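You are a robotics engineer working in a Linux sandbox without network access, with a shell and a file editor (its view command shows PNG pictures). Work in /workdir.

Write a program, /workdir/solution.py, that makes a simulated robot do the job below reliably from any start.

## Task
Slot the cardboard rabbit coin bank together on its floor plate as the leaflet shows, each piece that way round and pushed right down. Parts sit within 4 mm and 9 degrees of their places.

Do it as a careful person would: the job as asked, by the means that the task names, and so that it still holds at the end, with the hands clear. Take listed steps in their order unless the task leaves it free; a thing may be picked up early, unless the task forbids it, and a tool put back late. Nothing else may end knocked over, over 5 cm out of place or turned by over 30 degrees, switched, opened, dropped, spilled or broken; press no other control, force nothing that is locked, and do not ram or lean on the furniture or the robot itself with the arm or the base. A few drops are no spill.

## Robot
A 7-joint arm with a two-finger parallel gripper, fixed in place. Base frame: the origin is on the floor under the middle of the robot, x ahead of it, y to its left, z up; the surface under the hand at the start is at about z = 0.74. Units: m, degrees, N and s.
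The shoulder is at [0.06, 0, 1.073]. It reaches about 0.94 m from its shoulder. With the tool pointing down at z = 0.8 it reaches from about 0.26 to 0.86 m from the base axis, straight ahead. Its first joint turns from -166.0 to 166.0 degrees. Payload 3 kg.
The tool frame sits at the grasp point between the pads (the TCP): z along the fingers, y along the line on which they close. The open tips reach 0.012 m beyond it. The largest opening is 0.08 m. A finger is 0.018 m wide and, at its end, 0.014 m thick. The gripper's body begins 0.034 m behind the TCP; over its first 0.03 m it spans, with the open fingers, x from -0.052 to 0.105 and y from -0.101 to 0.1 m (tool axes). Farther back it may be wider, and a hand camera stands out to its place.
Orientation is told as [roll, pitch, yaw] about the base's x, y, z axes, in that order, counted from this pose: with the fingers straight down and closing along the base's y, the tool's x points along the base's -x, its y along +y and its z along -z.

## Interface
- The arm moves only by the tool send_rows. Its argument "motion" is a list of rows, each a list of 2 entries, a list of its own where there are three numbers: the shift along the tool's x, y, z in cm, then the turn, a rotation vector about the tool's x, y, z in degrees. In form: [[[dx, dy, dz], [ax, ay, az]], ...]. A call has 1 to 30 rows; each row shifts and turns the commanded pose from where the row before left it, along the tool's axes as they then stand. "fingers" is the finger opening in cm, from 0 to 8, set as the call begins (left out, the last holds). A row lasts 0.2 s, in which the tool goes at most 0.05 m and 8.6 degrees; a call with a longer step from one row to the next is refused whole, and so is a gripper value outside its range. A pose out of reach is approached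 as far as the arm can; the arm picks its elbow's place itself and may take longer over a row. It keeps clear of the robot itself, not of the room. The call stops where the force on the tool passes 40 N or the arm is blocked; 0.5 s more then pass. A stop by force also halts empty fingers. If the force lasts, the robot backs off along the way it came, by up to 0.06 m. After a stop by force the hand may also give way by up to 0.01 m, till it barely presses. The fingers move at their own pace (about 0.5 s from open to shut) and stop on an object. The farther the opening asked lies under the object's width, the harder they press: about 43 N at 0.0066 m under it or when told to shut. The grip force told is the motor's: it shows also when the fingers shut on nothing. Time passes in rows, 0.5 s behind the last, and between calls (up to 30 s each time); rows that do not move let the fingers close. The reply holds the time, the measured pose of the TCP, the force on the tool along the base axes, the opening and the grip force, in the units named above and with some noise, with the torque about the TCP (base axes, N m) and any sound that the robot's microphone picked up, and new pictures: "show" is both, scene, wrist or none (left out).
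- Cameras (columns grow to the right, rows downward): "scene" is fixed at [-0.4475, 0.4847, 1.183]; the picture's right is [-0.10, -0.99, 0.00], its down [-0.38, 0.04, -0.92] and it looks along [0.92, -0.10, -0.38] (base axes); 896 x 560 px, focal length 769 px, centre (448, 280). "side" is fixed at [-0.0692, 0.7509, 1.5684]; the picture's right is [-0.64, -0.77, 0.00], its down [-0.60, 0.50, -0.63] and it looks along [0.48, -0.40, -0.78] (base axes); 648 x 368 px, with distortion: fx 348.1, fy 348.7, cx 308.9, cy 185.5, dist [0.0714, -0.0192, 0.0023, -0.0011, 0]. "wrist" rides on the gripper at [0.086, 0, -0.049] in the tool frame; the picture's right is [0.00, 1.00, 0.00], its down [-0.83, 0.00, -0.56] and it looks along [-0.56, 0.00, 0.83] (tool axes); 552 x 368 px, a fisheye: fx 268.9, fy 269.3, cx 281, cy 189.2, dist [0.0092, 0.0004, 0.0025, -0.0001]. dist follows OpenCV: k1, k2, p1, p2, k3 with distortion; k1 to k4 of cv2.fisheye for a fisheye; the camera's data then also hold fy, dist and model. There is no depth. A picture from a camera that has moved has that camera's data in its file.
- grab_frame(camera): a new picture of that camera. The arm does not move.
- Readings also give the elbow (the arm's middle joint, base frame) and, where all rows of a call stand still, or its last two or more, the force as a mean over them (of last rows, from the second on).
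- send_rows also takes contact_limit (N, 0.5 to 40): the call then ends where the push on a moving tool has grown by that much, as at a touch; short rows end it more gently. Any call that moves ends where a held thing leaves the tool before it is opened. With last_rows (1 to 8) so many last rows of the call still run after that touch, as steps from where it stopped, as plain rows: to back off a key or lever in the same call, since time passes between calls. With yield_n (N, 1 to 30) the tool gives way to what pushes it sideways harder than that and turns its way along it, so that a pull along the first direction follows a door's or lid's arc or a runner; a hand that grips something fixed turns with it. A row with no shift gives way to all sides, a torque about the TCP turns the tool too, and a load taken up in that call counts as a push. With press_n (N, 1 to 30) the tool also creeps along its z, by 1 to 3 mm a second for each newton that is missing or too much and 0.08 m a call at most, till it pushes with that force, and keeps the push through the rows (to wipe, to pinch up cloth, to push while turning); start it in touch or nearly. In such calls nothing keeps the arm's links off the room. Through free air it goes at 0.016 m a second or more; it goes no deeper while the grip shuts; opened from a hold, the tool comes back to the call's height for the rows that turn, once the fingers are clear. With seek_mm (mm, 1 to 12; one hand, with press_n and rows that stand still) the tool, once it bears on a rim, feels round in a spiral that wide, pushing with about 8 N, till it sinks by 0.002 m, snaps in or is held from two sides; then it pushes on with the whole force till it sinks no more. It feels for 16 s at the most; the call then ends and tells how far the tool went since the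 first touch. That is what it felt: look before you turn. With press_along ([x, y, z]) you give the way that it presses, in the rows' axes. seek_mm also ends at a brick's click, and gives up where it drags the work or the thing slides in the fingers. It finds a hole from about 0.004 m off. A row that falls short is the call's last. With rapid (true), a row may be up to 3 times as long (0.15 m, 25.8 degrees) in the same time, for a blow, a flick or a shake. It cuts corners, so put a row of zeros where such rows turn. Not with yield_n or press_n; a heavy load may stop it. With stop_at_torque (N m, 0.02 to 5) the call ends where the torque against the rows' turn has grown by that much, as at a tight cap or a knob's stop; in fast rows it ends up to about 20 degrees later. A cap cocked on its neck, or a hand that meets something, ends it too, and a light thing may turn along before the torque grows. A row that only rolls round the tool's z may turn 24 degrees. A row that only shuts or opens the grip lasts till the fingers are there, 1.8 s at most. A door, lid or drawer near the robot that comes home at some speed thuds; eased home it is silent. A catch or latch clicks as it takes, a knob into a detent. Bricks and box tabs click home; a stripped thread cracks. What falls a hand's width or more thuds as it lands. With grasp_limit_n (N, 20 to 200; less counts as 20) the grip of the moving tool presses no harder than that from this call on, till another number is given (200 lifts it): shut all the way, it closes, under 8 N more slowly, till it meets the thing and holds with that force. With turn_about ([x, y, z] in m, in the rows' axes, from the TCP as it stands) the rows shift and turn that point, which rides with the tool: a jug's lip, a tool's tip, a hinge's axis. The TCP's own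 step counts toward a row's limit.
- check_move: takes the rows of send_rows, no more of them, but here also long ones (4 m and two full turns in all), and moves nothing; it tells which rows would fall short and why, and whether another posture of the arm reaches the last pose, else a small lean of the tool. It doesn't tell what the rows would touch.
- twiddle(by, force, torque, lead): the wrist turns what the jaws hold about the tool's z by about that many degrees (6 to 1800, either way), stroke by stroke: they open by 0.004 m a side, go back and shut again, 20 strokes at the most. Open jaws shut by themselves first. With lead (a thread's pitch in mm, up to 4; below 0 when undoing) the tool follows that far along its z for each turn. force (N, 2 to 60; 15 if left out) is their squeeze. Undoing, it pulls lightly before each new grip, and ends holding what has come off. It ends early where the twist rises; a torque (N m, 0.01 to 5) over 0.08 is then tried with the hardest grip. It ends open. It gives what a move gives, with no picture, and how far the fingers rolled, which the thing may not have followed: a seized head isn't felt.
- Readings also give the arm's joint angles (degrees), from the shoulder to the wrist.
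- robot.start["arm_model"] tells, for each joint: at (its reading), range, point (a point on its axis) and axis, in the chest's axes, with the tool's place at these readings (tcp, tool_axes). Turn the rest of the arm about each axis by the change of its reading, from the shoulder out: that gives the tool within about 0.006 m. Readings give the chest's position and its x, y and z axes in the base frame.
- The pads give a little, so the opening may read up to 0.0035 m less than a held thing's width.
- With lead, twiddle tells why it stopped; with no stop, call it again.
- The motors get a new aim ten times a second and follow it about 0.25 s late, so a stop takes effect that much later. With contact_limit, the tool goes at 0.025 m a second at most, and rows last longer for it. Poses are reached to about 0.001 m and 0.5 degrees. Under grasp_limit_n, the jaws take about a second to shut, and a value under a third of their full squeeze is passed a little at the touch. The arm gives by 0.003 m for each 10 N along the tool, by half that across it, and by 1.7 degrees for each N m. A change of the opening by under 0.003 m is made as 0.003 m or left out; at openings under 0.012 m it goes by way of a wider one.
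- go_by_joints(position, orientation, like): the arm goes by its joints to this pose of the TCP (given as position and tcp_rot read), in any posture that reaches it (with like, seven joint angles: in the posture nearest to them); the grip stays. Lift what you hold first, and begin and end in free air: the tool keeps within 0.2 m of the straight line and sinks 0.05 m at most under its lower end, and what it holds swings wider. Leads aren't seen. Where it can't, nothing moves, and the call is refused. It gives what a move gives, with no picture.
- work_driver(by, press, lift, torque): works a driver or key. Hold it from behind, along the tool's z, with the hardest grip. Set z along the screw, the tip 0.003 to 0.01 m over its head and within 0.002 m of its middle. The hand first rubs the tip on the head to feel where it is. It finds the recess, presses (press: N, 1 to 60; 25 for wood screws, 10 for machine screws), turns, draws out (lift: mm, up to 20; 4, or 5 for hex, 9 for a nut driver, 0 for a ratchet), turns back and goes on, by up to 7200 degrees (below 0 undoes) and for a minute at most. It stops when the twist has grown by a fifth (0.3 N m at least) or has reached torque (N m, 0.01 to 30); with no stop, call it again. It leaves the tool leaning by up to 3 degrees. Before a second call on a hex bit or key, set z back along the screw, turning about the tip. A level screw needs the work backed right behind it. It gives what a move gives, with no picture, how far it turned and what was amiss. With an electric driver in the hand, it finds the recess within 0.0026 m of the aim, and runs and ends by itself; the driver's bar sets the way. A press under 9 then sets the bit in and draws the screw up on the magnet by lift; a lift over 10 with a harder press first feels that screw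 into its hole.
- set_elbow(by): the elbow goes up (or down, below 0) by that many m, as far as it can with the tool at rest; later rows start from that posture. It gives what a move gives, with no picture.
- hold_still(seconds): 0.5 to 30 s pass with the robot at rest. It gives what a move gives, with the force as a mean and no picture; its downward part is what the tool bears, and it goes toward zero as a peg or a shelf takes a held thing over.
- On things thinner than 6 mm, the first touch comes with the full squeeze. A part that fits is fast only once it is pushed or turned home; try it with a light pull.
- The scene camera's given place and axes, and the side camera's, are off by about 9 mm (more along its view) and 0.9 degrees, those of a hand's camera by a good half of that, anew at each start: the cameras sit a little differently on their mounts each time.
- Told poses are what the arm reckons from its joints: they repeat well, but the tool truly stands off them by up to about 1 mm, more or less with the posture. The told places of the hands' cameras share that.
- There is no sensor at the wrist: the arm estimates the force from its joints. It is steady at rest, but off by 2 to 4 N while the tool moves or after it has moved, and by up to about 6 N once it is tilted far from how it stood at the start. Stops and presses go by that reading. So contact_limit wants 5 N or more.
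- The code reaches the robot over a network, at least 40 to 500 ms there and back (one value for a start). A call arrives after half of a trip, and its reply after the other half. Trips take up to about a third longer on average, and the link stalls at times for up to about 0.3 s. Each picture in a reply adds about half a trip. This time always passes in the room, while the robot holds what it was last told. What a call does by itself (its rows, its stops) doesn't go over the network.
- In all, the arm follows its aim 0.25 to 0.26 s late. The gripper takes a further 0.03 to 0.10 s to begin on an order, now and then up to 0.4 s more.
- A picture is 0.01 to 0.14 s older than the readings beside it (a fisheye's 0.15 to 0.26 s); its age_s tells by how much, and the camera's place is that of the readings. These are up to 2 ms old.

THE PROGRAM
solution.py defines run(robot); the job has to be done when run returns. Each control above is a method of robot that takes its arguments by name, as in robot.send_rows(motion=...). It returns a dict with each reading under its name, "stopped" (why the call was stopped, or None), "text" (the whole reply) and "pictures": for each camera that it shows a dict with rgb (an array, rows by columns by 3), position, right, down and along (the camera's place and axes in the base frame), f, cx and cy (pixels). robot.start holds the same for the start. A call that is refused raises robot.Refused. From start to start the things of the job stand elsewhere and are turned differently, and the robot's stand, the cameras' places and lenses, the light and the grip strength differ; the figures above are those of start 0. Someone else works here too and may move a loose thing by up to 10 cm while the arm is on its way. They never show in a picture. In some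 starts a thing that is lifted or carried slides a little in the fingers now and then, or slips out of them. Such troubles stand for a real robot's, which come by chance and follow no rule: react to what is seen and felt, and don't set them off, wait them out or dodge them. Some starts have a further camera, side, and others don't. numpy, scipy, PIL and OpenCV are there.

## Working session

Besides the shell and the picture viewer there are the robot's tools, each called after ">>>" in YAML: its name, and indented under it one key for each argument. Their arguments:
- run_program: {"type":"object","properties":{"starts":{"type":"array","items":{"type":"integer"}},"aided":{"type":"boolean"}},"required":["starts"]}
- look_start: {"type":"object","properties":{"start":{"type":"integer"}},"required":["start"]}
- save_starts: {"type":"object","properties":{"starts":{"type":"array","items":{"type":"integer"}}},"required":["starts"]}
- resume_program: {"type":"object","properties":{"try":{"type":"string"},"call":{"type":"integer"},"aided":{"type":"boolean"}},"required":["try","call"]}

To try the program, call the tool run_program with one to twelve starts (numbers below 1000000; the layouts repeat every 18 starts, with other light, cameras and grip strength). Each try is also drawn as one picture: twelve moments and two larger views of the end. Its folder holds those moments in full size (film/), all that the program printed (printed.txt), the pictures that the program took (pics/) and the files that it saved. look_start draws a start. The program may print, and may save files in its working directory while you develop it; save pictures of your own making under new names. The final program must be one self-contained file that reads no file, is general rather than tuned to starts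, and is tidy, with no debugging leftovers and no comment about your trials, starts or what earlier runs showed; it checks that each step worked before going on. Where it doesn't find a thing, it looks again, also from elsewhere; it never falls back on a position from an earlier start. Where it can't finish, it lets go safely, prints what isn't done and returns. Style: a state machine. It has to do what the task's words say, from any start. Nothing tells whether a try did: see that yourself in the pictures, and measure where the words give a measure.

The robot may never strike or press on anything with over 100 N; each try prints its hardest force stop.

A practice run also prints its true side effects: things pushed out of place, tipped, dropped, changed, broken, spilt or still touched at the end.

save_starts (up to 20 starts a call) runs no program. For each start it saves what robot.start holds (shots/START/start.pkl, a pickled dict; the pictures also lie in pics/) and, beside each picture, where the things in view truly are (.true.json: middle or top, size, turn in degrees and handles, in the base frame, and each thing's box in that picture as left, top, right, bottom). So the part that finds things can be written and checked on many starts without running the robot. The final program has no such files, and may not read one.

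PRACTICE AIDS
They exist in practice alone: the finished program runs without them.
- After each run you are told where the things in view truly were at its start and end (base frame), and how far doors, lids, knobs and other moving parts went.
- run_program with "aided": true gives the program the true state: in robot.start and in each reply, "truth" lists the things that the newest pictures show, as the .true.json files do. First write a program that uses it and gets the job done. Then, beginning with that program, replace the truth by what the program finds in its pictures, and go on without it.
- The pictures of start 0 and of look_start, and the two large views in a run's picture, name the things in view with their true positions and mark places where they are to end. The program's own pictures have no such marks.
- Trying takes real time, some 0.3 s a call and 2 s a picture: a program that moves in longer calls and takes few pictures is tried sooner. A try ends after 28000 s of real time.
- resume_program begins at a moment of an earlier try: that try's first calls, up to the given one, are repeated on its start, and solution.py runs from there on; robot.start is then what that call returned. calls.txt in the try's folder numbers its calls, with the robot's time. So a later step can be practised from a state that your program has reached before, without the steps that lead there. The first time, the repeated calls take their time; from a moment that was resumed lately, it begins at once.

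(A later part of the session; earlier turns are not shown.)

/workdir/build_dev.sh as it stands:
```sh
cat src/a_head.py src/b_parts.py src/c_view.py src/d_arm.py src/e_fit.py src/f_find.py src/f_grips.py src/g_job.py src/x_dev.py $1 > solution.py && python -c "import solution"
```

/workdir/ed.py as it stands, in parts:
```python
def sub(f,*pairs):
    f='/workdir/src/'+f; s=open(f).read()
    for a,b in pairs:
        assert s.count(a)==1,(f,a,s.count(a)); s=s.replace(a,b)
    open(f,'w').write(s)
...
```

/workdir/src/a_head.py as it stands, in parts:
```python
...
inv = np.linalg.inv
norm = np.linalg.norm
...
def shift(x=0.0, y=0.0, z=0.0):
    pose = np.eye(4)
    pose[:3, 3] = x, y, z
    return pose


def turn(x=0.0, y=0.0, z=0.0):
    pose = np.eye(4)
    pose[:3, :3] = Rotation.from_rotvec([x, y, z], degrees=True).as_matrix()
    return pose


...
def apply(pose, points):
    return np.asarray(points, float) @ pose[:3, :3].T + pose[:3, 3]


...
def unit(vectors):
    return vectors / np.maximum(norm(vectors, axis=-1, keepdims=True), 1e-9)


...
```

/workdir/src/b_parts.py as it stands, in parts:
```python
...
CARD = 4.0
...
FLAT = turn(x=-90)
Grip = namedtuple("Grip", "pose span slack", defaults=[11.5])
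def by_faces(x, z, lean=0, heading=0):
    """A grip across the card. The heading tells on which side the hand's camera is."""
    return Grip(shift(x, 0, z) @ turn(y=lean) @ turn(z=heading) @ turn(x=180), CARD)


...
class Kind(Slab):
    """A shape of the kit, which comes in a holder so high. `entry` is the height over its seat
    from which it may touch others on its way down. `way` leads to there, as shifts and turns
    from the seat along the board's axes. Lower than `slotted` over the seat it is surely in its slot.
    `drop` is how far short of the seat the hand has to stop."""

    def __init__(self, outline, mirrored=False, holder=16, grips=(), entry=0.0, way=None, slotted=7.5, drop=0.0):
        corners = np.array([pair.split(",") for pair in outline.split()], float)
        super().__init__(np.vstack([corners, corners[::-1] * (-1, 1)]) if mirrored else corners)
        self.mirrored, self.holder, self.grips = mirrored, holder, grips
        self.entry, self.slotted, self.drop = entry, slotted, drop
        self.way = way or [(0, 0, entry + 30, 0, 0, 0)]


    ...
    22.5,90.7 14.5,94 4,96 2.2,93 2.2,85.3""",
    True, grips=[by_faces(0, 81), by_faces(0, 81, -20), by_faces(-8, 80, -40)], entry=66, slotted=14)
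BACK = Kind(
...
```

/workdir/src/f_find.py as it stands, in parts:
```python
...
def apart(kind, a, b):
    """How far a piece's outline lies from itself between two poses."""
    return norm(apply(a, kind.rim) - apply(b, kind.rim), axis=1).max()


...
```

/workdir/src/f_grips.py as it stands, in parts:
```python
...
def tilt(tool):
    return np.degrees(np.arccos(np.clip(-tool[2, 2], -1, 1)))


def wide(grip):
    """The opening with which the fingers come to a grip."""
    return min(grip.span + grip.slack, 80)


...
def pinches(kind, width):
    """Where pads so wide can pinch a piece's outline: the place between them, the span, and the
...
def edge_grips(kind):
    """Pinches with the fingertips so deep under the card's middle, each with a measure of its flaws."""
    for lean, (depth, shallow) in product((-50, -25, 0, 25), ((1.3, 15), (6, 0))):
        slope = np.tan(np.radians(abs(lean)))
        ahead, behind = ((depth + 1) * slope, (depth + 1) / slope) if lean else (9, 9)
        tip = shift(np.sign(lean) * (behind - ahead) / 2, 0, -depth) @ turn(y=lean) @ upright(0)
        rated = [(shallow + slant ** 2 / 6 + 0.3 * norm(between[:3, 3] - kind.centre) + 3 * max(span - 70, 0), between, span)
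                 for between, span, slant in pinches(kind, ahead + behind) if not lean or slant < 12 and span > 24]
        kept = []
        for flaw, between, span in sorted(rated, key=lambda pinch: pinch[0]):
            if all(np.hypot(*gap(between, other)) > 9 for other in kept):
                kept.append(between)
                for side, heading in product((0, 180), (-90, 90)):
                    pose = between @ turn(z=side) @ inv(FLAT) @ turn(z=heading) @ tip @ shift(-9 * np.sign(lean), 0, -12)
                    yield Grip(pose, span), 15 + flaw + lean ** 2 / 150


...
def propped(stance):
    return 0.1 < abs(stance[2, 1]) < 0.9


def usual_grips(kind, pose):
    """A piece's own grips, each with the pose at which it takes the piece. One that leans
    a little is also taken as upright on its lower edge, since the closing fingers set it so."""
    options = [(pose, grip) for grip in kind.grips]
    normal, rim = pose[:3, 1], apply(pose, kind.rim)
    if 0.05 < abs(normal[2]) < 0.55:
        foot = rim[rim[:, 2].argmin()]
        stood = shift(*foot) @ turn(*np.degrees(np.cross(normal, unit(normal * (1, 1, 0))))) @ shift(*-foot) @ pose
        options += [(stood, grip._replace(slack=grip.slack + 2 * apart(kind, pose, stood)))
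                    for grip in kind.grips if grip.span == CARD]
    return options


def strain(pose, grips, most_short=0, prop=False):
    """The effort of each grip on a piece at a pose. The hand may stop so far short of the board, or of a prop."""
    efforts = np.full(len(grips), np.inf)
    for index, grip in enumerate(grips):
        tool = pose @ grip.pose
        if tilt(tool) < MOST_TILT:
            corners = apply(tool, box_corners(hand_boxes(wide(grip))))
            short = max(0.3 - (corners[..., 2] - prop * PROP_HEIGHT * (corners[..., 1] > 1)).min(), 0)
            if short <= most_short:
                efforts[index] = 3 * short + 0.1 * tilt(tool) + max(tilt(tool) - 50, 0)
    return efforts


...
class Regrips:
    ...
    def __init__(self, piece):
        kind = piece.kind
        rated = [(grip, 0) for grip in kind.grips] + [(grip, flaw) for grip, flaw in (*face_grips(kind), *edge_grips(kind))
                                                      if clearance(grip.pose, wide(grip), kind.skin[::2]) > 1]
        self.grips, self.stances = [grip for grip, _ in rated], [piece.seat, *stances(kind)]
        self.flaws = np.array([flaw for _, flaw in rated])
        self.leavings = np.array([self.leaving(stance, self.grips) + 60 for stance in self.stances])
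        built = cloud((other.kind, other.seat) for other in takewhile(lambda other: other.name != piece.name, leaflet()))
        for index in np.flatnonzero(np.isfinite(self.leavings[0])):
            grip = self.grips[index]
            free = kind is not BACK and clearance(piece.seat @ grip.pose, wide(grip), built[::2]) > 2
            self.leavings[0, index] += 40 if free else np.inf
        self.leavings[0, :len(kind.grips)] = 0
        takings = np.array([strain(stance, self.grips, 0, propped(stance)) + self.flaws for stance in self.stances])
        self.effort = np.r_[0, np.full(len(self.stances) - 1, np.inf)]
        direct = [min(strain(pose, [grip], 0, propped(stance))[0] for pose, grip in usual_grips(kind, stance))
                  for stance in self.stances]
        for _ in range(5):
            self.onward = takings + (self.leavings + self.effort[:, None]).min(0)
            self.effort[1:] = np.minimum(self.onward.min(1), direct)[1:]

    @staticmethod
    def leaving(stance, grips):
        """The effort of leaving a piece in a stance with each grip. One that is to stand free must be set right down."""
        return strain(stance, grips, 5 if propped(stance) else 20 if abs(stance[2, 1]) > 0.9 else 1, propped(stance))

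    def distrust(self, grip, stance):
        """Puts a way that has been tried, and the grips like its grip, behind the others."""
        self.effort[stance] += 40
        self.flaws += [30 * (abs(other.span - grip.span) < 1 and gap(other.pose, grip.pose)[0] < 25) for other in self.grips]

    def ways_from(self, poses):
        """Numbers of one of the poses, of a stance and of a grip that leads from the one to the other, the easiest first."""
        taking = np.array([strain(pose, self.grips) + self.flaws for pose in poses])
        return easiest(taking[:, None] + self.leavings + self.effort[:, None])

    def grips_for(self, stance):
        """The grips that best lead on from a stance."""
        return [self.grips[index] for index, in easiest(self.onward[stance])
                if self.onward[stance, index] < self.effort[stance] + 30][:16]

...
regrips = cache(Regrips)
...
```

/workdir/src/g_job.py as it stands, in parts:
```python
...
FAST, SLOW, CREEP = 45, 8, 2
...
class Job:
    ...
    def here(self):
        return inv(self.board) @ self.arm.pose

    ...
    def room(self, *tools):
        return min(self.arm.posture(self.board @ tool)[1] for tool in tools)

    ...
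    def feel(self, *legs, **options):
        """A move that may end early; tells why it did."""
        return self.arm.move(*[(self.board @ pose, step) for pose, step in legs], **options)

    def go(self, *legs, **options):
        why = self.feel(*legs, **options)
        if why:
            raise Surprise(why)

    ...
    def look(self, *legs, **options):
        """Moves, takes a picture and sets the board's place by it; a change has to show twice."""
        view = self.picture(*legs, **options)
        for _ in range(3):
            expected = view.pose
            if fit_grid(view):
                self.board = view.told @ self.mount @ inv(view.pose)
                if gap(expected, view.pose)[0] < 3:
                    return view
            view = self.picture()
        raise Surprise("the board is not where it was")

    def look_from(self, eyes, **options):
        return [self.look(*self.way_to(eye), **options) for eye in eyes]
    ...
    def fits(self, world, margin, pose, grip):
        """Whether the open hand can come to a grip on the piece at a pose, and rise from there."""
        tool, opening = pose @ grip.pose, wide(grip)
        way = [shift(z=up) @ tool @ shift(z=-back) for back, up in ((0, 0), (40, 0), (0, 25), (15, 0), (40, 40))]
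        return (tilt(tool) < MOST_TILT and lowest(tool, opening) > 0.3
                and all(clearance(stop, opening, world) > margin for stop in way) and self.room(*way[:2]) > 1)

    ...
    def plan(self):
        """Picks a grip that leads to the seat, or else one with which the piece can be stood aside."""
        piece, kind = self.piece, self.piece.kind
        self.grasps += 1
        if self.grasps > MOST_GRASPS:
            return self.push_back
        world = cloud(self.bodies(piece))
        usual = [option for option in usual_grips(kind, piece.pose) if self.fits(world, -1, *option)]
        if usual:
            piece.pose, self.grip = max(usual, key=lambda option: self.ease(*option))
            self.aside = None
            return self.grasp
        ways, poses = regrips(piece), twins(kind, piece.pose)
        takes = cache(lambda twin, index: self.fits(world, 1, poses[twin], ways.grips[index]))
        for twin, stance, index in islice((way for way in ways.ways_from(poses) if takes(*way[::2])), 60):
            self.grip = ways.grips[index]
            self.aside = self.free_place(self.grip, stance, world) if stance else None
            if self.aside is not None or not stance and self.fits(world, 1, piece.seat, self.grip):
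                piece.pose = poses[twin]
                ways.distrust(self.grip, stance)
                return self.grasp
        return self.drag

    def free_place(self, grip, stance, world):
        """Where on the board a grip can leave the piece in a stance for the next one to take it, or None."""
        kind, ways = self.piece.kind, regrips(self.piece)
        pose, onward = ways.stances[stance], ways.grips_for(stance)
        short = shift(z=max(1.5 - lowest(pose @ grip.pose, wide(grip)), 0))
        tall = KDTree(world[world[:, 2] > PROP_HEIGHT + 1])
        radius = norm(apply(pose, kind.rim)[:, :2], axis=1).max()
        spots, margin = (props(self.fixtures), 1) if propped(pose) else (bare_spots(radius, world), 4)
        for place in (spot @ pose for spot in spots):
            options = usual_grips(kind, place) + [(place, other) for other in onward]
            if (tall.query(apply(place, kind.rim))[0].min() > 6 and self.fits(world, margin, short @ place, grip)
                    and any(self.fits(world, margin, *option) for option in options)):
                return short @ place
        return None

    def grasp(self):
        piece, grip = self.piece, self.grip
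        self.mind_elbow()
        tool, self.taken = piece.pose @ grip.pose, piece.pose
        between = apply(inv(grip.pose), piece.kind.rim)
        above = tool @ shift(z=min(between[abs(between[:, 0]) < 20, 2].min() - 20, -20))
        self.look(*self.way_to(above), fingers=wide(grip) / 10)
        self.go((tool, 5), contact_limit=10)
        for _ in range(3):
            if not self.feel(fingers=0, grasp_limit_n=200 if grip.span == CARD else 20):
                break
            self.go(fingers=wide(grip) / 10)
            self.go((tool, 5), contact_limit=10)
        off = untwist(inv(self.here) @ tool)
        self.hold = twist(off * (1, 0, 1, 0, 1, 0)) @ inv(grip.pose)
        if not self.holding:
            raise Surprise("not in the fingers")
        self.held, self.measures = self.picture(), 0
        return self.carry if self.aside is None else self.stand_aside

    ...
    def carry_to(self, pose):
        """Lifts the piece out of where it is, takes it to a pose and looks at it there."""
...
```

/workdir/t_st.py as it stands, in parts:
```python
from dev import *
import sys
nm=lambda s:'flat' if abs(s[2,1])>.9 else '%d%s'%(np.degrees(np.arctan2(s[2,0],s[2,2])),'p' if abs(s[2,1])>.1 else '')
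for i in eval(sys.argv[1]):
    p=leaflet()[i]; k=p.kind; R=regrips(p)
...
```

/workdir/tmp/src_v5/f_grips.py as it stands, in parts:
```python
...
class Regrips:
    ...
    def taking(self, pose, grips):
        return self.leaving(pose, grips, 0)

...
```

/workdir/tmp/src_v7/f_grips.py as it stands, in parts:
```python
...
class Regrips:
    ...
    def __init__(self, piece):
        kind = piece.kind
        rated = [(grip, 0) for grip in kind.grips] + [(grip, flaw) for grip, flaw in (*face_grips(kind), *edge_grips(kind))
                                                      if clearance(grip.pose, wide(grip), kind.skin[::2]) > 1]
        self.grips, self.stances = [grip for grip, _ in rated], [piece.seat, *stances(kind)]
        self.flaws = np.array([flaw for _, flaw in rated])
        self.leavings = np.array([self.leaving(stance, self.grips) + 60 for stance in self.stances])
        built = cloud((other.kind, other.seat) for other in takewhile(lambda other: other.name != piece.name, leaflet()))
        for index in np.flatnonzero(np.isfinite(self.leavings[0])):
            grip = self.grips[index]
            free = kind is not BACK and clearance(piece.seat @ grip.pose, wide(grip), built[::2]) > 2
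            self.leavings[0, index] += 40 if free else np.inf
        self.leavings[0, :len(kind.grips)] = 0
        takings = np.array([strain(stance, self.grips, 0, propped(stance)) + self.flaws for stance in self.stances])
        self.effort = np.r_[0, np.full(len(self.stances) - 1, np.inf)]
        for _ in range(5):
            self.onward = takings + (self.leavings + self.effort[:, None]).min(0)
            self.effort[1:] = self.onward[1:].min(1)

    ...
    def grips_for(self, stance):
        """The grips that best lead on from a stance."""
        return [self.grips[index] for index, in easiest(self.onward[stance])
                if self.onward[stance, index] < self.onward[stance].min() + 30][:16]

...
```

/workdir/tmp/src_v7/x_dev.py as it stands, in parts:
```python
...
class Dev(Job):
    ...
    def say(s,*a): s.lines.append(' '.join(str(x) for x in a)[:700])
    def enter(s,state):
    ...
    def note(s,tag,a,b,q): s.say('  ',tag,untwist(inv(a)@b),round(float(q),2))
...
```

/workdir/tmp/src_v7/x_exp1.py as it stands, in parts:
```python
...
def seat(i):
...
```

```bash
cd /workdir && export OMP_NUM_THREADS=1 && cat > tmp/e4.py <<'E'
from ed import *
s=open('src/f_grips.py').read()
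a=s.index('def usual_grips'); b=s.index('def strain(')
s=s[:a]+'''def righted(kind, pose):
    """The poses into which fingers that close on a leaning piece's faces can set it up on its lower edge."""
    normal, rim = pose[:3, 1], apply(pose, kind.rim)
    foot, axis = rim[rim[:, 2].argmin()], np.degrees(np.cross(normal, unit(normal * (1, 1, 0))))
    poses = [shift(*foot) @ turn(*part * axis) @ shift(*-foot) @ pose for part in (1, 0.5) if 3 < norm(axis) < 35]
    return [other for other in poses if apart(kind, pose, other) < 30]


def takes(kind, pose, grips):
    """The poses at which grips may take a piece, each with its grip opened as wide as that needs."""
    return [(pose, grip) for grip in grips] + [
        (other, grip._replace(slack=grip.slack + 2 * apart(kind, pose, other)))
        for other in righted(kind, pose) for grip in grips if grip.span == CARD]


'''+s[b:]
open('src/f_grips.py','w').write(s)
sub('f_grips.py',
 ('''        takings = np.array([strain(stance, self.grips, 0, propped(stance)) + self.flaws for stance in self.stances])
''','''        takings = np.array([self.taking(stance, propped(stance)) for stance in self.stances])
'''),
 ('''        direct = [min(strain(pose, [grip], 0, propped(stance))[0] for pose, grip in usual_grips(kind, stance))
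                  for stance in self.stances]
''',''),
 ('np.minimum(self.onward.min(1), direct)[1:]','self.onward[1:].min(1)'),
 ('''        kind = piece.kind
        rated''','''        kind = self.kind = piece.kind
        rated'''),
 ('''    @staticmethod
    def leaving''','''    def taking(self, pose, prop=False):
        """The effort of taking the piece at a pose with each grip."""
        righting = np.array([5 if grip.span == CARD else np.inf for grip in self.grips])
        efforts = [strain(other, self.grips, 0, prop) + righting for other in righted(self.kind, pose)]
        return np.min([strain(pose, self.grips, 0, prop), *efforts], 0) + self.flaws

    @staticmethod
    def leaving'''),
 ('taking = np.array([strain(pose, self.grips) + self.flaws for pose in poses])','taking = np.array([self.taking(pose) for pose in poses])'),
 ('self.onward[stance, index] < self.effort[stance] + 30','self.onward[stance, index] < self.onward[stance].min() + 30'),
 ('''        rated = [(shallow + slant ** 2 / 6 + 0.3 * norm(between[:3, 3] - kind.centre) + 3 * max(span - 70, 0), between, span)
                 for between, span, slant in pinches(kind, ahead + behind) if not lean or slant < 12 and span > 24]
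''','''        rated = [(shallow + slant ** 2 / 6 + 0.3 * norm(between[:3, 3] - kind.centre) + 3 * max(span - 70, 0), between, span)
                 for between, span, slant in pinches(kind, ahead + behind) if not lean or slant < kind.slant and span > 24]
'''),
)
sub('b_parts.py',
 ('`drop` is how far short of the seat the hand has to stop."""','`drop` is how far short of the seat the hand has to stop. `slant` is how far from parallel two\n    of its edges may be for a leaning hand to pinch them."""'),
 ('slotted=7.5, drop=0.0):','slotted=7.5, drop=0.0, slant=12):'),
 ('self.entry, self.slotted, self.drop = entry, slotted, drop','self.entry, self.slotted, self.drop, self.slant = entry, slotted, drop, slant'),
 ('by_faces(-8, 80, -40)], entry=66, slotted=14)','by_faces(-8, 80, -40)], entry=66, slotted=14, slant=33)'),
)
sub('g_job.py',
 ('usual_grips(kind, piece.pose) if','takes(kind, piece.pose, kind.grips) if'),
 ('''        takes = cache(lambda twin, index: self.fits(world, 1, poses[twin], ways.grips[index]))
        for twin, stance, index in islice((way for way in ways.ways_from(poses) if takes(*way[::2])), 60):
            self.grip = ways.grips[index]
            self.aside = self.free_place(self.grip, stance, world) if stance else None
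            if self.aside is not None or not stance and self.fits(world, 1, piece.seat, self.grip):
                piece.pose = poses[twin]
                ways.distrust(self.grip, stance)
                return self.grasp
''','''
        @cache
        def take(twin, index):
            options = takes(kind, poses[twin], [ways.grips[index]])
            return next((option for option in options if self.fits(world, 1, *option)), None)

        for twin, stance, index in islice((way for way in ways.ways_from(poses) if take(*way[::2])), 60):
            grip = ways.grips[index]
            self.aside = self.free_place(grip, stance, world) if stance else None
            if self.aside is not None or not stance and self.fits(world, 1, piece.seat, grip):
                piece.pose, self.grip = take(twin, index)
                ways.distrust(grip, stance)
                return self.grasp
'''),
 ('''            options = usual_grips(kind, place) + [(place, other) for other in onward]
''',''),
 ('for option in options)):','for option in takes(kind, place, onward))):'),
 ('''        self.go((tool, 5), contact_limit=10)
        for _ in range(3):
            if not self.feel(fingers=0, grasp_limit_n=200 if grip.span == CARD else 20):
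                break
            self.go(fingers=wide(grip) / 10)
            self.go((tool, 5), contact_limit=10)
''','''        for _ in range(3):
            self.go((tool, 5), contact_limit=10)
            if tilt(tool) > 15 and tilt(piece.pose @ FLAT) % 174 < 6:
                self.feel((shift(z=-4) @ tool, CREEP), contact_limit=6)
                self.note("floor", shift(*tool[:3, 3]), shift(*self.here[:3, 3]), tilt(tool))  #DBG
            if not self.feel(fingers=0, grasp_limit_n=200 if grip.span == CARD else 20):
                break
            self.go(fingers=wide(grip) / 10)
        self.grip = Grip(grip.pose, grip.span)
'''),
 ('tilt(piece.pose @ FLAT) % 174 < 6','abs(piece.pose[2, 1]) > 0.98'),
)
E
PYTHONPATH=. python tmp/e4.py; python t_st.py "(4,7,9)"
cat > src/x_stand.py <<'E'

class Stand(Dev):
    """lays pieces flat on the open board and has them picked up again"""
    def run(s):
        s.rng=np.random.default_rng(int(abs(s.real.start['position'][0]*1e4)+s.real.start['pictures']['wrist']['rgb'].sum()))
        state=s.locate
        while state!=s.choose: state=state()
        for i in POOL:
            s.piece=p=s.pieces[i]; s.resume=s.miss; state=s.inspect; res=[p.name]; R=regrips(p); E,F=R.effort.copy(),R.flaws.copy()
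            for trial in range(TRIALS+1):
                s.setbacks=s.grasps=0; R.effort[:]=E; R.flaws[:]=F
                while state not in (s.carry,s.push_back) and s.grasps<8:
                    s.enter(state)
                    try: state=state()
                    except Surprise as e: s.say('!!',e); res.append(str(e)[:7]); state=s.recover
                    if state in (s.stand_aside,s.drag): res.append(state.__name__[-5:].strip('_'))
                res.append('OK|' if state==s.carry else 'FAIL|')
                if state!=s.carry: break
                s.say('== carry',p.name); last=trial==TRIALS
                spot=shift(0,15,22) if last else shift(s.rng.uniform(-20,20),-135,3)
                pose=spot@turn(z=s.rng.choice([0,180])*0+s.rng.uniform(-30,30))@turn(x=25*s.rng.choice([-1,1]))@p.seat@shift(*-p.kind.centre)
                pose[:3,:3]=(turn(z=s.rng.uniform(-40,40))@turn(x=28*s.rng.choice([-1,1]))@turn(z=-np.degrees(np.arctan2(p.seat[1,0],p.seat[0,0])))@p.seat)[:3,:3]
                pose[:3,3]=0; pose=spot@shift(*-apply(pose,p.kind.centre)[:2],-apply(pose,p.kind.rim)[:,2].min()+12)@pose
                if s.room(pose@inv(s.hold))<3: pose=spot@turn(z=180)@inv(spot)@pose
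                try: s.carry_to(pose); s.go(fingers=8); s.go((shift(z=60)@s.aim,SLOW))
                except Surprise as e: s.say('!!',e)
                p.pose,s.hold=(shift(0,15,12)@FLAT if last else pose),None; state=s.miss
            print(' '.join(res))
            if res[-1]!='OK|' and s.holding: s.go(fingers=8); s.hold=None
POOL=[4,14,11]; TRIALS=3
MAKE=Stand
E
sh build_dev.sh src/x_stand.py; python -c "import solution"
```

```text
rump flat h2 e237; flat h2 e237; 89 h43 e72; 0 h45 e0; -89 h43 e72; -157 h51 e141; -169 h51 e142; -180 h51 e144; 169 h51 e142; 157 h51 e141
      [('0', 77, 50, 237), ('0', 76, 50, 255), ('0', 76, 50, 257), ('0', 74, 25, 274), ('0', 77, 50, 275), ('seat', 77, 50, 277), ('seat', 76, 50, 295), ('0', 73, 50, 296)]
far foot flat h2 e123; flat h2 e123; 160 h12 einf; 160p h12 einf; 160p h12 einf; 0 h12 e3; 0p h12 e8; 0p h12 e8; -74 h26 e73
      [('0p', 60, 25, 123), ('0p', 60, 50, 131)]
far paw flat h2 e180; flat h2 e158; -89 h23 e115; -177 h17 e193; -177p h17 e199; -177p h17 e199; 29 h16 e3; 29p h16 e71; 29p h16 e71
      [('29p', 58, 25, 180), ('29p', 58, 50, 186), ('29p', 47, 50, 203), ('-177p', 52, 25, 306), ('-177p', 52, 50, 315), ('-177p', 52, 50, 316), ('-177p', 53, 25, 328), ('-177p', 53, 50, 328)]
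```

>>> run_program:
  starts: [408,409,401]
  aided: true

```text
start 408: the program ran to its end; ended at 2330 s after 603 calls; force stops 0; side effects: none; picture: runs/038_start408/film.png
truly, at the start (base frame, m): rabbit flank middle [0.412, 0.597, 0.789], turned -45.0 degrees; rabbit flank middle [0.309, 0.699, 0.789], turned -45.0 degrees; rabbit chest middle [0.67, 0.339, 0.804], turned -45.0 degrees; rabbit rump middle [0.769, 0.24, 0.797], turned -45.0 degrees; hind foot middle [0.256, 0.413, 0.763], turned -45.0 degrees; hind foot middle [0.185, 0.484, 0.763], turned -45.0 degrees; rabbit tail middle [0.313, 0.469, 0.771], turned -45.0 degrees; front paw middle [0.482, 0.187, 0.768], turned -45.0 degrees; front paw middle [0.546, 0.123, 0.768], turned -45.0 degrees; rabbit carrot middle [0.221, 0.561, 0.763], turned -45.0 degrees; rabbit muzzle middle [0.358, 0.537, 0.788], turned -45.0 degrees; rabbit face middle [0.27, 0.625, 0.783], turned -45.0 degrees; whisker piece middle [0.631, 0.151, 0.765], turned -45.0 degrees; rabbit ear middle [0.613, 0.282, 0.793], turned -45.0 degrees; rabbit ear middle [0.673, 0.222, 0.793], turned -45.0 degrees; slotted rabbit back middle [0.542, 0.24, 0.759], turned -45.0 degrees
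truly, at the end (base frame, m): rabbit flank middle [0.412, 0.597, 0.789], turned -45.0 degrees; rabbit flank middle [0.309, 0.699, 0.789], turned -45.0 degrees; rabbit chest middle [0.67, 0.338, 0.804], turned -45.0 degrees; rabbit rump middle [0.467, 0.261, 0.749], turned 112.0 degrees; hind foot middle [0.256, 0.413, 0.763], turned -45.0 degrees; hind foot middle [0.186, 0.483, 0.763], turned -45.0 degrees; rabbit tail middle [0.313, 0.469, 0.771], turned -45.0 degrees; front paw middle [0.483, 0.186, 0.768], turned -45.0 degrees; front paw middle [0.546, 0.123, 0.768], turned -45.0 degrees; rabbit carrot middle [0.502, 0.431, 0.759], turned -79.0 degrees; rabbit muzzle middle [0.359, 0.537, 0.788], turned -45.0 degrees; rabbit face middle [0.27, 0.625, 0.783], turned -45.0 degrees; whisker piece middle [0.481, 0.419, 0.757], turned -66.0 degrees; rabbit ear middle [0.613, 0.282, 0.793], turned -45.0 degrees; rabbit ear middle [0.673, 0.222, 0.793], turned -45.0 degrees; slotted rabbit back middle [0.543, 0.239, 0.759], turned -45.0 degrees
rump OK| not in  not in  not in  not in  not in  not in  not in  FAIL|
whiskers OK| not in  not in  aside aside OK| OK| not in  aside OK|
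carrot OK| not in  aside aside aside OK| not in  aside out of  out of  aside OK| aside aside aside aside OK|
drawn 0.0 probes 0 t 2330.0

start 409: the program ran to its end; ended at 1905 s after 398 calls; force stops 0; side effects: none; picture: runs/038_start409/film.png
truly, at the start (base frame, m): rabbit flank middle [0.376, 0.632, 0.789], turned -45.0 degrees; rabbit flank middle [0.274, 0.735, 0.789], turned -45.0 degrees; rabbit chest middle [0.634, 0.374, 0.804], turned -45.0 degrees; rabbit rump middle [0.733, 0.275, 0.797], turned -45.0 degrees; hind foot middle [0.221, 0.448, 0.763], turned -45.0 degrees; hind foot middle [0.15, 0.519, 0.763], turned -45.0 degrees; rabbit tail middle [0.277, 0.505, 0.771], turned -45.0 degrees; front paw middle [0.447, 0.222, 0.768], turned -45.0 degrees; front paw middle [0.511, 0.158, 0.768], turned -45.0 degrees; rabbit carrot middle [0.185, 0.597, 0.763], turned -45.0 degrees; rabbit muzzle middle [0.323, 0.572, 0.788], turned -45.0 degrees; rabbit face middle [0.235, 0.66, 0.783], turned -45.0 degrees; whisker piece middle [0.595, 0.187, 0.765], turned -45.0 degrees; rabbit ear middle [0.578, 0.318, 0.793], turned -45.0 degrees; rabbit ear middle [0.638, 0.258, 0.793], turned -45.0 degrees; slotted rabbit back middle [0.507, 0.275, 0.759], turned -45.0 degrees
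truly, at the end (base frame, m): rabbit flank middle [0.376, 0.632, 0.789], turned -45.0 degrees; rabbit flank middle [0.274, 0.735, 0.789], turned -45.0 degrees; rabbit chest middle [0.634, 0.374, 0.804], turned -45.0 degrees; rabbit rump middle [0.307, 0.367, 0.749], turned 109.0 degrees; hind foot middle [0.221, 0.448, 0.763], turned -45.0 degrees; hind foot middle [0.15, 0.519, 0.763], turned -45.0 degrees; rabbit tail middle [0.277, 0.505, 0.771], turned -45.0 degrees; front paw middle [0.447, 0.222, 0.768], turned -45.0 degrees; front paw middle [0.511, 0.158, 0.768], turned -45.0 degrees; rabbit carrot middle [0.358, 0.36, 0.757], turned -60.0 degrees; rabbit muzzle middle [0.323, 0.572, 0.788], turned -45.0 degrees; rabbit face middle [0.235, 0.661, 0.783], turned -45.0 degrees; whisker piece middle [0.34, 0.346, 0.754], turned 159.0 degrees; rabbit ear middle [0.578, 0.318, 0.793], turned -45.0 degrees; rabbit ear middle [0.638, 0.258, 0.793], turned -45.0 degrees; slotted rabbit back middle [0.507, 0.275, 0.759], turned -45.0 degrees
rump OK| not in  not in  not in  not in  not in  not in  not in  FAIL|
whiskers OK| not in  not in  drag not in  OK| FAIL|
carrot OK| FAIL|
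drawn 0.0 probes 0 t 1904.8

start 401: the program ran to its end; ended at 2120 s after 468 calls; force stops 0; side effects: none; picture: runs/038_start401/film.png
truly, at the start (base frame, m): rabbit flank middle [0.412, 0.738, 0.789], turned -45.0 degrees; rabbit flank middle [0.309, 0.841, 0.789], turned -45.0 degrees; rabbit chest middle [0.67, 0.48, 0.804], turned -45.0 degrees; rabbit rump middle [0.769, 0.381, 0.797], turned -45.0 degrees; hind foot middle [0.256, 0.554, 0.763], turned -45.0 degrees; hind foot middle [0.185, 0.625, 0.763], turned -45.0 degrees; rabbit tail middle [0.313, 0.611, 0.771], turned -45.0 degrees; front paw middle [0.482, 0.328, 0.768], turned -45.0 degrees; front paw middle [0.546, 0.264, 0.768], turned -45.0 degrees; rabbit carrot middle [0.221, 0.703, 0.763], turned -45.0 degrees; rabbit muzzle middle [0.358, 0.678, 0.788], turned -45.0 degrees; rabbit face middle [0.27, 0.767, 0.783], turned -45.0 degrees; whisker piece middle [0.631, 0.293, 0.765], turned -45.0 degrees; rabbit ear middle [0.613, 0.424, 0.793], turned -45.0 degrees; rabbit ear middle [0.673, 0.364, 0.793], turned -45.0 degrees; slotted rabbit back middle [0.542, 0.381, 0.759], turned -45.0 degrees
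truly, at the end (base frame, m): rabbit flank middle [0.383, 0.711, 0.789], turned -45.0 degrees; rabbit flank middle [0.281, 0.814, 0.789], turned -45.0 degrees; rabbit chest middle [0.641, 0.453, 0.804], turned -45.0 degrees; rabbit rump middle [0.407, 0.384, 0.749], turned -50.0 degrees; hind foot middle [0.228, 0.528, 0.763], turned -45.0 degrees; hind foot middle [0.157, 0.598, 0.763], turned -45.0 degrees; rabbit tail middle [0.284, 0.584, 0.771], turned -45.0 degrees; front paw middle [0.454, 0.301, 0.768], turned -45.0 degrees; front paw middle [0.517, 0.237, 0.768], turned -45.0 degrees; rabbit carrot middle [0.378, 0.416, 0.755], turned -31.0 degrees; rabbit muzzle middle [0.33, 0.651, 0.788], turned -46.0 degrees; rabbit face middle [0.242, 0.74, 0.783], turned -45.0 degrees; whisker piece middle [0.4, 0.432, 0.753], turned -83.0 degrees; rabbit ear middle [0.584, 0.396, 0.793], turned -45.0 degrees; rabbit ear middle [0.644, 0.337, 0.793], turned -45.0 degrees; slotted rabbit back middle [0.515, 0.356, 0.759], turned -45.0 degrees
rump OK| not in  not in  not in  not in  not in  not in  not in  FAIL|
whiskers OK| not in  not in  drag drag no fing drag drag drag drag FAIL|
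carrot OK| not in  FAIL|
drawn 42.5 probes 0 t 2120.2
```

```bash
cd /workdir && for r in 408 401; do echo "## $r"; grep "grip span\|floor\|grasp_limit\|== carry\|   down\|found" runs/038_start$r/log.txt | awk '/found/{n++; if(n>1)next; printf "\nf %s %s %s", $5,$6,$7; next} {n=0} /grip span/{printf " G %s",$3; next} /floor/{sub(/^ *floor *\[ */,""); printf " dz %s tilt %s",$3,$NF; next} /grasp_limit/{s=/STOP/; sub(/.* w /,"w "); sub(/ j .*/,""); printf " %s%s",$0,s?" STOP":""; next} /down/{printf " down"; next} {printf " %s",$0}' | cut -c1-130; echo; done
```

```text
## 408
 G 4.0 w 0.0037 22.5 == carry rump
f [ -0.1 -119.1 G 76.9 dz -3.6 tilt 45.49 w 0.0 18.6
f [ 3.7 -125.6 G 72.9 dz -1.2 tilt 25.17 w 0.0 4.2
f [ 9.9 -129.9 G 73.6 dz -1.2 tilt 25.04 w 0.0 2.4
f [ 13.4 -133. G 73.6 dz -0.9 tilt 25.06 w 0.0 7.2
f [ 16.3 -137.7 G 73.1 dz -1. tilt 50.05 w 0.0 17.8
f [ 61. -127.7 G 73.9 dz -1.2 tilt 25.0 w 0.0 13.7
f [ 61.9 -132.1 G 73.1 dz -0.8 tilt 50.04 w 0.0037 9.4
f [ 88.9 -127.8 G 58 w 0.0567 18.6 == carry whiskers
f [ -4.7 -128.5 G 65.9 dz -1.1 tilt 25.13 w 0.0567 17.7
f [ 0.1 -121.3 G 38.3 dz -0.8 tilt 25.34 w 0.0 17.9
f [ 13. -109. G 32.5 w 0.0313 17.8 down
f [ -47.8 -137.3 G 58.1 dz -1.1 tilt 25.02 w 0.0567 18.2 down
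f [-296.2 -160.2 15.5] G 58 w 0.0567 17.9 == carry whiskers
f [ 15.3 -125.4 G 48.1 dz -1.1 tilt 25.56 w 0.0468 18.3 == carry whiskers
f [ -27.9 -118.1 G 58.1 dz -1.2 tilt 25.21 w 0.0338 0.0 STOP dz -1.1 tilt 25.21 w 0.0 5.7
f [ -34.7 -145.8 G 58.1 dz -0.9 tilt 25.17 w 0.0567 17.6 down
f [-296.2 -161.3 16. G 58 w 0.0567 18.1 == carry whiskers G 4.0 w 0.0037 23.0 == carry carrot
f [ 3. -126.6 G 24.3 dz -2. tilt 52.25 w 0.0146 17.6
f [ 37.8 -117. G 24.7 w 0.0239 18.3 down
f [ -51.1 -143.6 G 27.5 dz -1. tilt 25.34 w 0.0267 18.2 down
f [ -0. -138.9 G 4.0 w 0.0037 22.7 down
f [ -43.8 -141. G 4.0 w 0.0037 23.3 == carry carrot
f [ -18.9 -139.4 G 24.3 dz -3.5 tilt 51.88 w 0.0155 19.6
f [ 0.2 -147.2 G 27.5 dz -1.3 tilt 24.98 w 0.0267 17.6 down
f [ -0.2 -139.2 G 4.0
f [ -0.3 -139.2 G 4.0
f [ -0.3 -139.2 G 4.0 w 0.0037 23.3 down
f [ -44.8 -140.9 G 4.0 w 0.0037 23.4 == carry carrot
f [ -16.6 -133. G 25.9 dz -1.1 tilt 20.54 w 0.0254 18.5 down
f [ -48.6 -131.7 G 27.7 dz -2.9 tilt 21.88 w 0.027 18.1 down
f [ 1.1 -139.6 G 27.5 dz -1.8 tilt 22.72 w 0.0267 17.6 down
f [ 0.4 -140.4 G 4.0 w 0.0037 23.0 down
f [ -44.7 -140.1 G 4.0 w 0.0037 22.7 == carry carrot

## 401
 G 4.0 w 0.0037 41.1 == carry rump
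f [ 25.9 -155. G 73.6 dz -0.8 tilt 25.07 w 0.0 15.2
f [ 20.5 -151.1 G 72.9 dz -1.1 tilt 24.93 w 0.0 15.0
f [ 24.4 -145.7 G 73.9 dz -0.6 tilt 25.02 w 0.0 5.4
f [ 23.1 -145.5 G 72.9 dz -1. tilt 24.96 w 0.0 31.6
f [ 26.5 -142.1 G 73.9 dz -0.5 tilt 25.13 w 0.0 0.0
f [ 27.3 -137.9 G 72.9 w 0.0121 15.7
f [ 57.6 -128.7 G 76.7 w 0.0 22.2
f [ 41.3 -120.3 G 58 w 0.0568 18.2 == carry whiskers
f [ 16. -144.9 G 58.1 dz -2.4 tilt 17.15 w 0.0362 18.7
f [ 2.7 -130.9 G 38.3 dz -2.1 tilt 23.86 w 0.0 26.7
f [ 89.2 -102.8 G 4.0 w 0.0034 40.7 == carry carrot
f [ -2.9 -131.1 G 24.3 dz -2.1 tilt 57.37 w 0.0003 1.3
f [ 96. -135.7
```

```bash
cd /workdir && ls && wc -l src/*.py && cat build_final.py && cat build_dev.sh
```

```text
ba.py
base_explore.py
build_dev.sh
build_final.py
dev.py
ed.py
f2.py
faces.py
faces_scene.pkl
fake.py
fit003.pkl
geom.py
grid0.py
gridfit.py
lg.sh
lg2.sh
lg3.sh
lib.py
ov1.py
ov2.py
pics
plan0.py
plan1.py
plan2.py
reach.py
runs
scene3.pkl
sheet.py
shots
show.py
show2.py
show3.py
show4.py
solution.py
src
start0
t_5.py
t_aside.py
t_board.py
t_cal.py
t_col.py
t_crop.py
t_direct.py
t_dp.py
t_drag.py
t_drag2.py
t_eps.py
t_fail.py
t_find.py
t_find2.py
t_fit.py
t_fit2.py
t_fl.py
t_grip.py
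t_hand.py
t_hold.py
t_ik.py
t_inhand.py
t_insp.py
t_like.py
t_loose.py
t_loose2.py
t_loose3.py
t_lower.py
t_null.py
t_pics.py
t_pin.py
t_pinch.py
t_plan.py
t_plate.py
t_pnull.py
t_reg.py
t_scene.py
t_show.py
t_sl.py
t_slip.py
t_st.py
t_start.py
t_strip.py
t_tr.py
t_w.py
t_wh.py
t_wh2.py
t_wh3.py
t_wh4.py
t_x.py
tmp
v
    73 src/a_head.py
   216 src/b_parts.py
   212 src/c_view.py
   132 src/d_arm.py
   171 src/e_fit.py
   205 src/f_find.py
   231 src/f_grips.py
   659 src/g_job.py
    50 src/x_dev.py
    29 src/x_drop.py
    98 src/x_exp1.py
    57 src/x_exp2.py
    37 src/x_exp3.py
    35 src/x_exp4.py
    17 src/x_exp5.py
    28 src/x_exp6.py
    11 src/x_push.py
    37 src/x_slide.py
    31 src/x_stand.py
  2329 total
import re
text = "".join(open(f"src/{n}.py").read() for n in "a_head b_parts c_view d_arm e_fit f_find f_grips g_job".split())
text = "".join(l for l in text.splitlines(True) if "#DBG" not in l)
text = text.rstrip("\n") + "\n\n\ndef run(robot):\n    Job(robot).run()\n"
text = re.sub(r"\n{4,}", "\n\n\n", text)
open("solution.py", "w").write(text)
import solution
print(len(text.splitlines()), "lines")
cat src/a_head.py src/b_parts.py src/c_view.py src/d_arm.py src/e_fit.py src/f_find.py src/f_grips.py src/g_job.py src/x_dev.py $1 > solution.py && python -c "import solution"
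```

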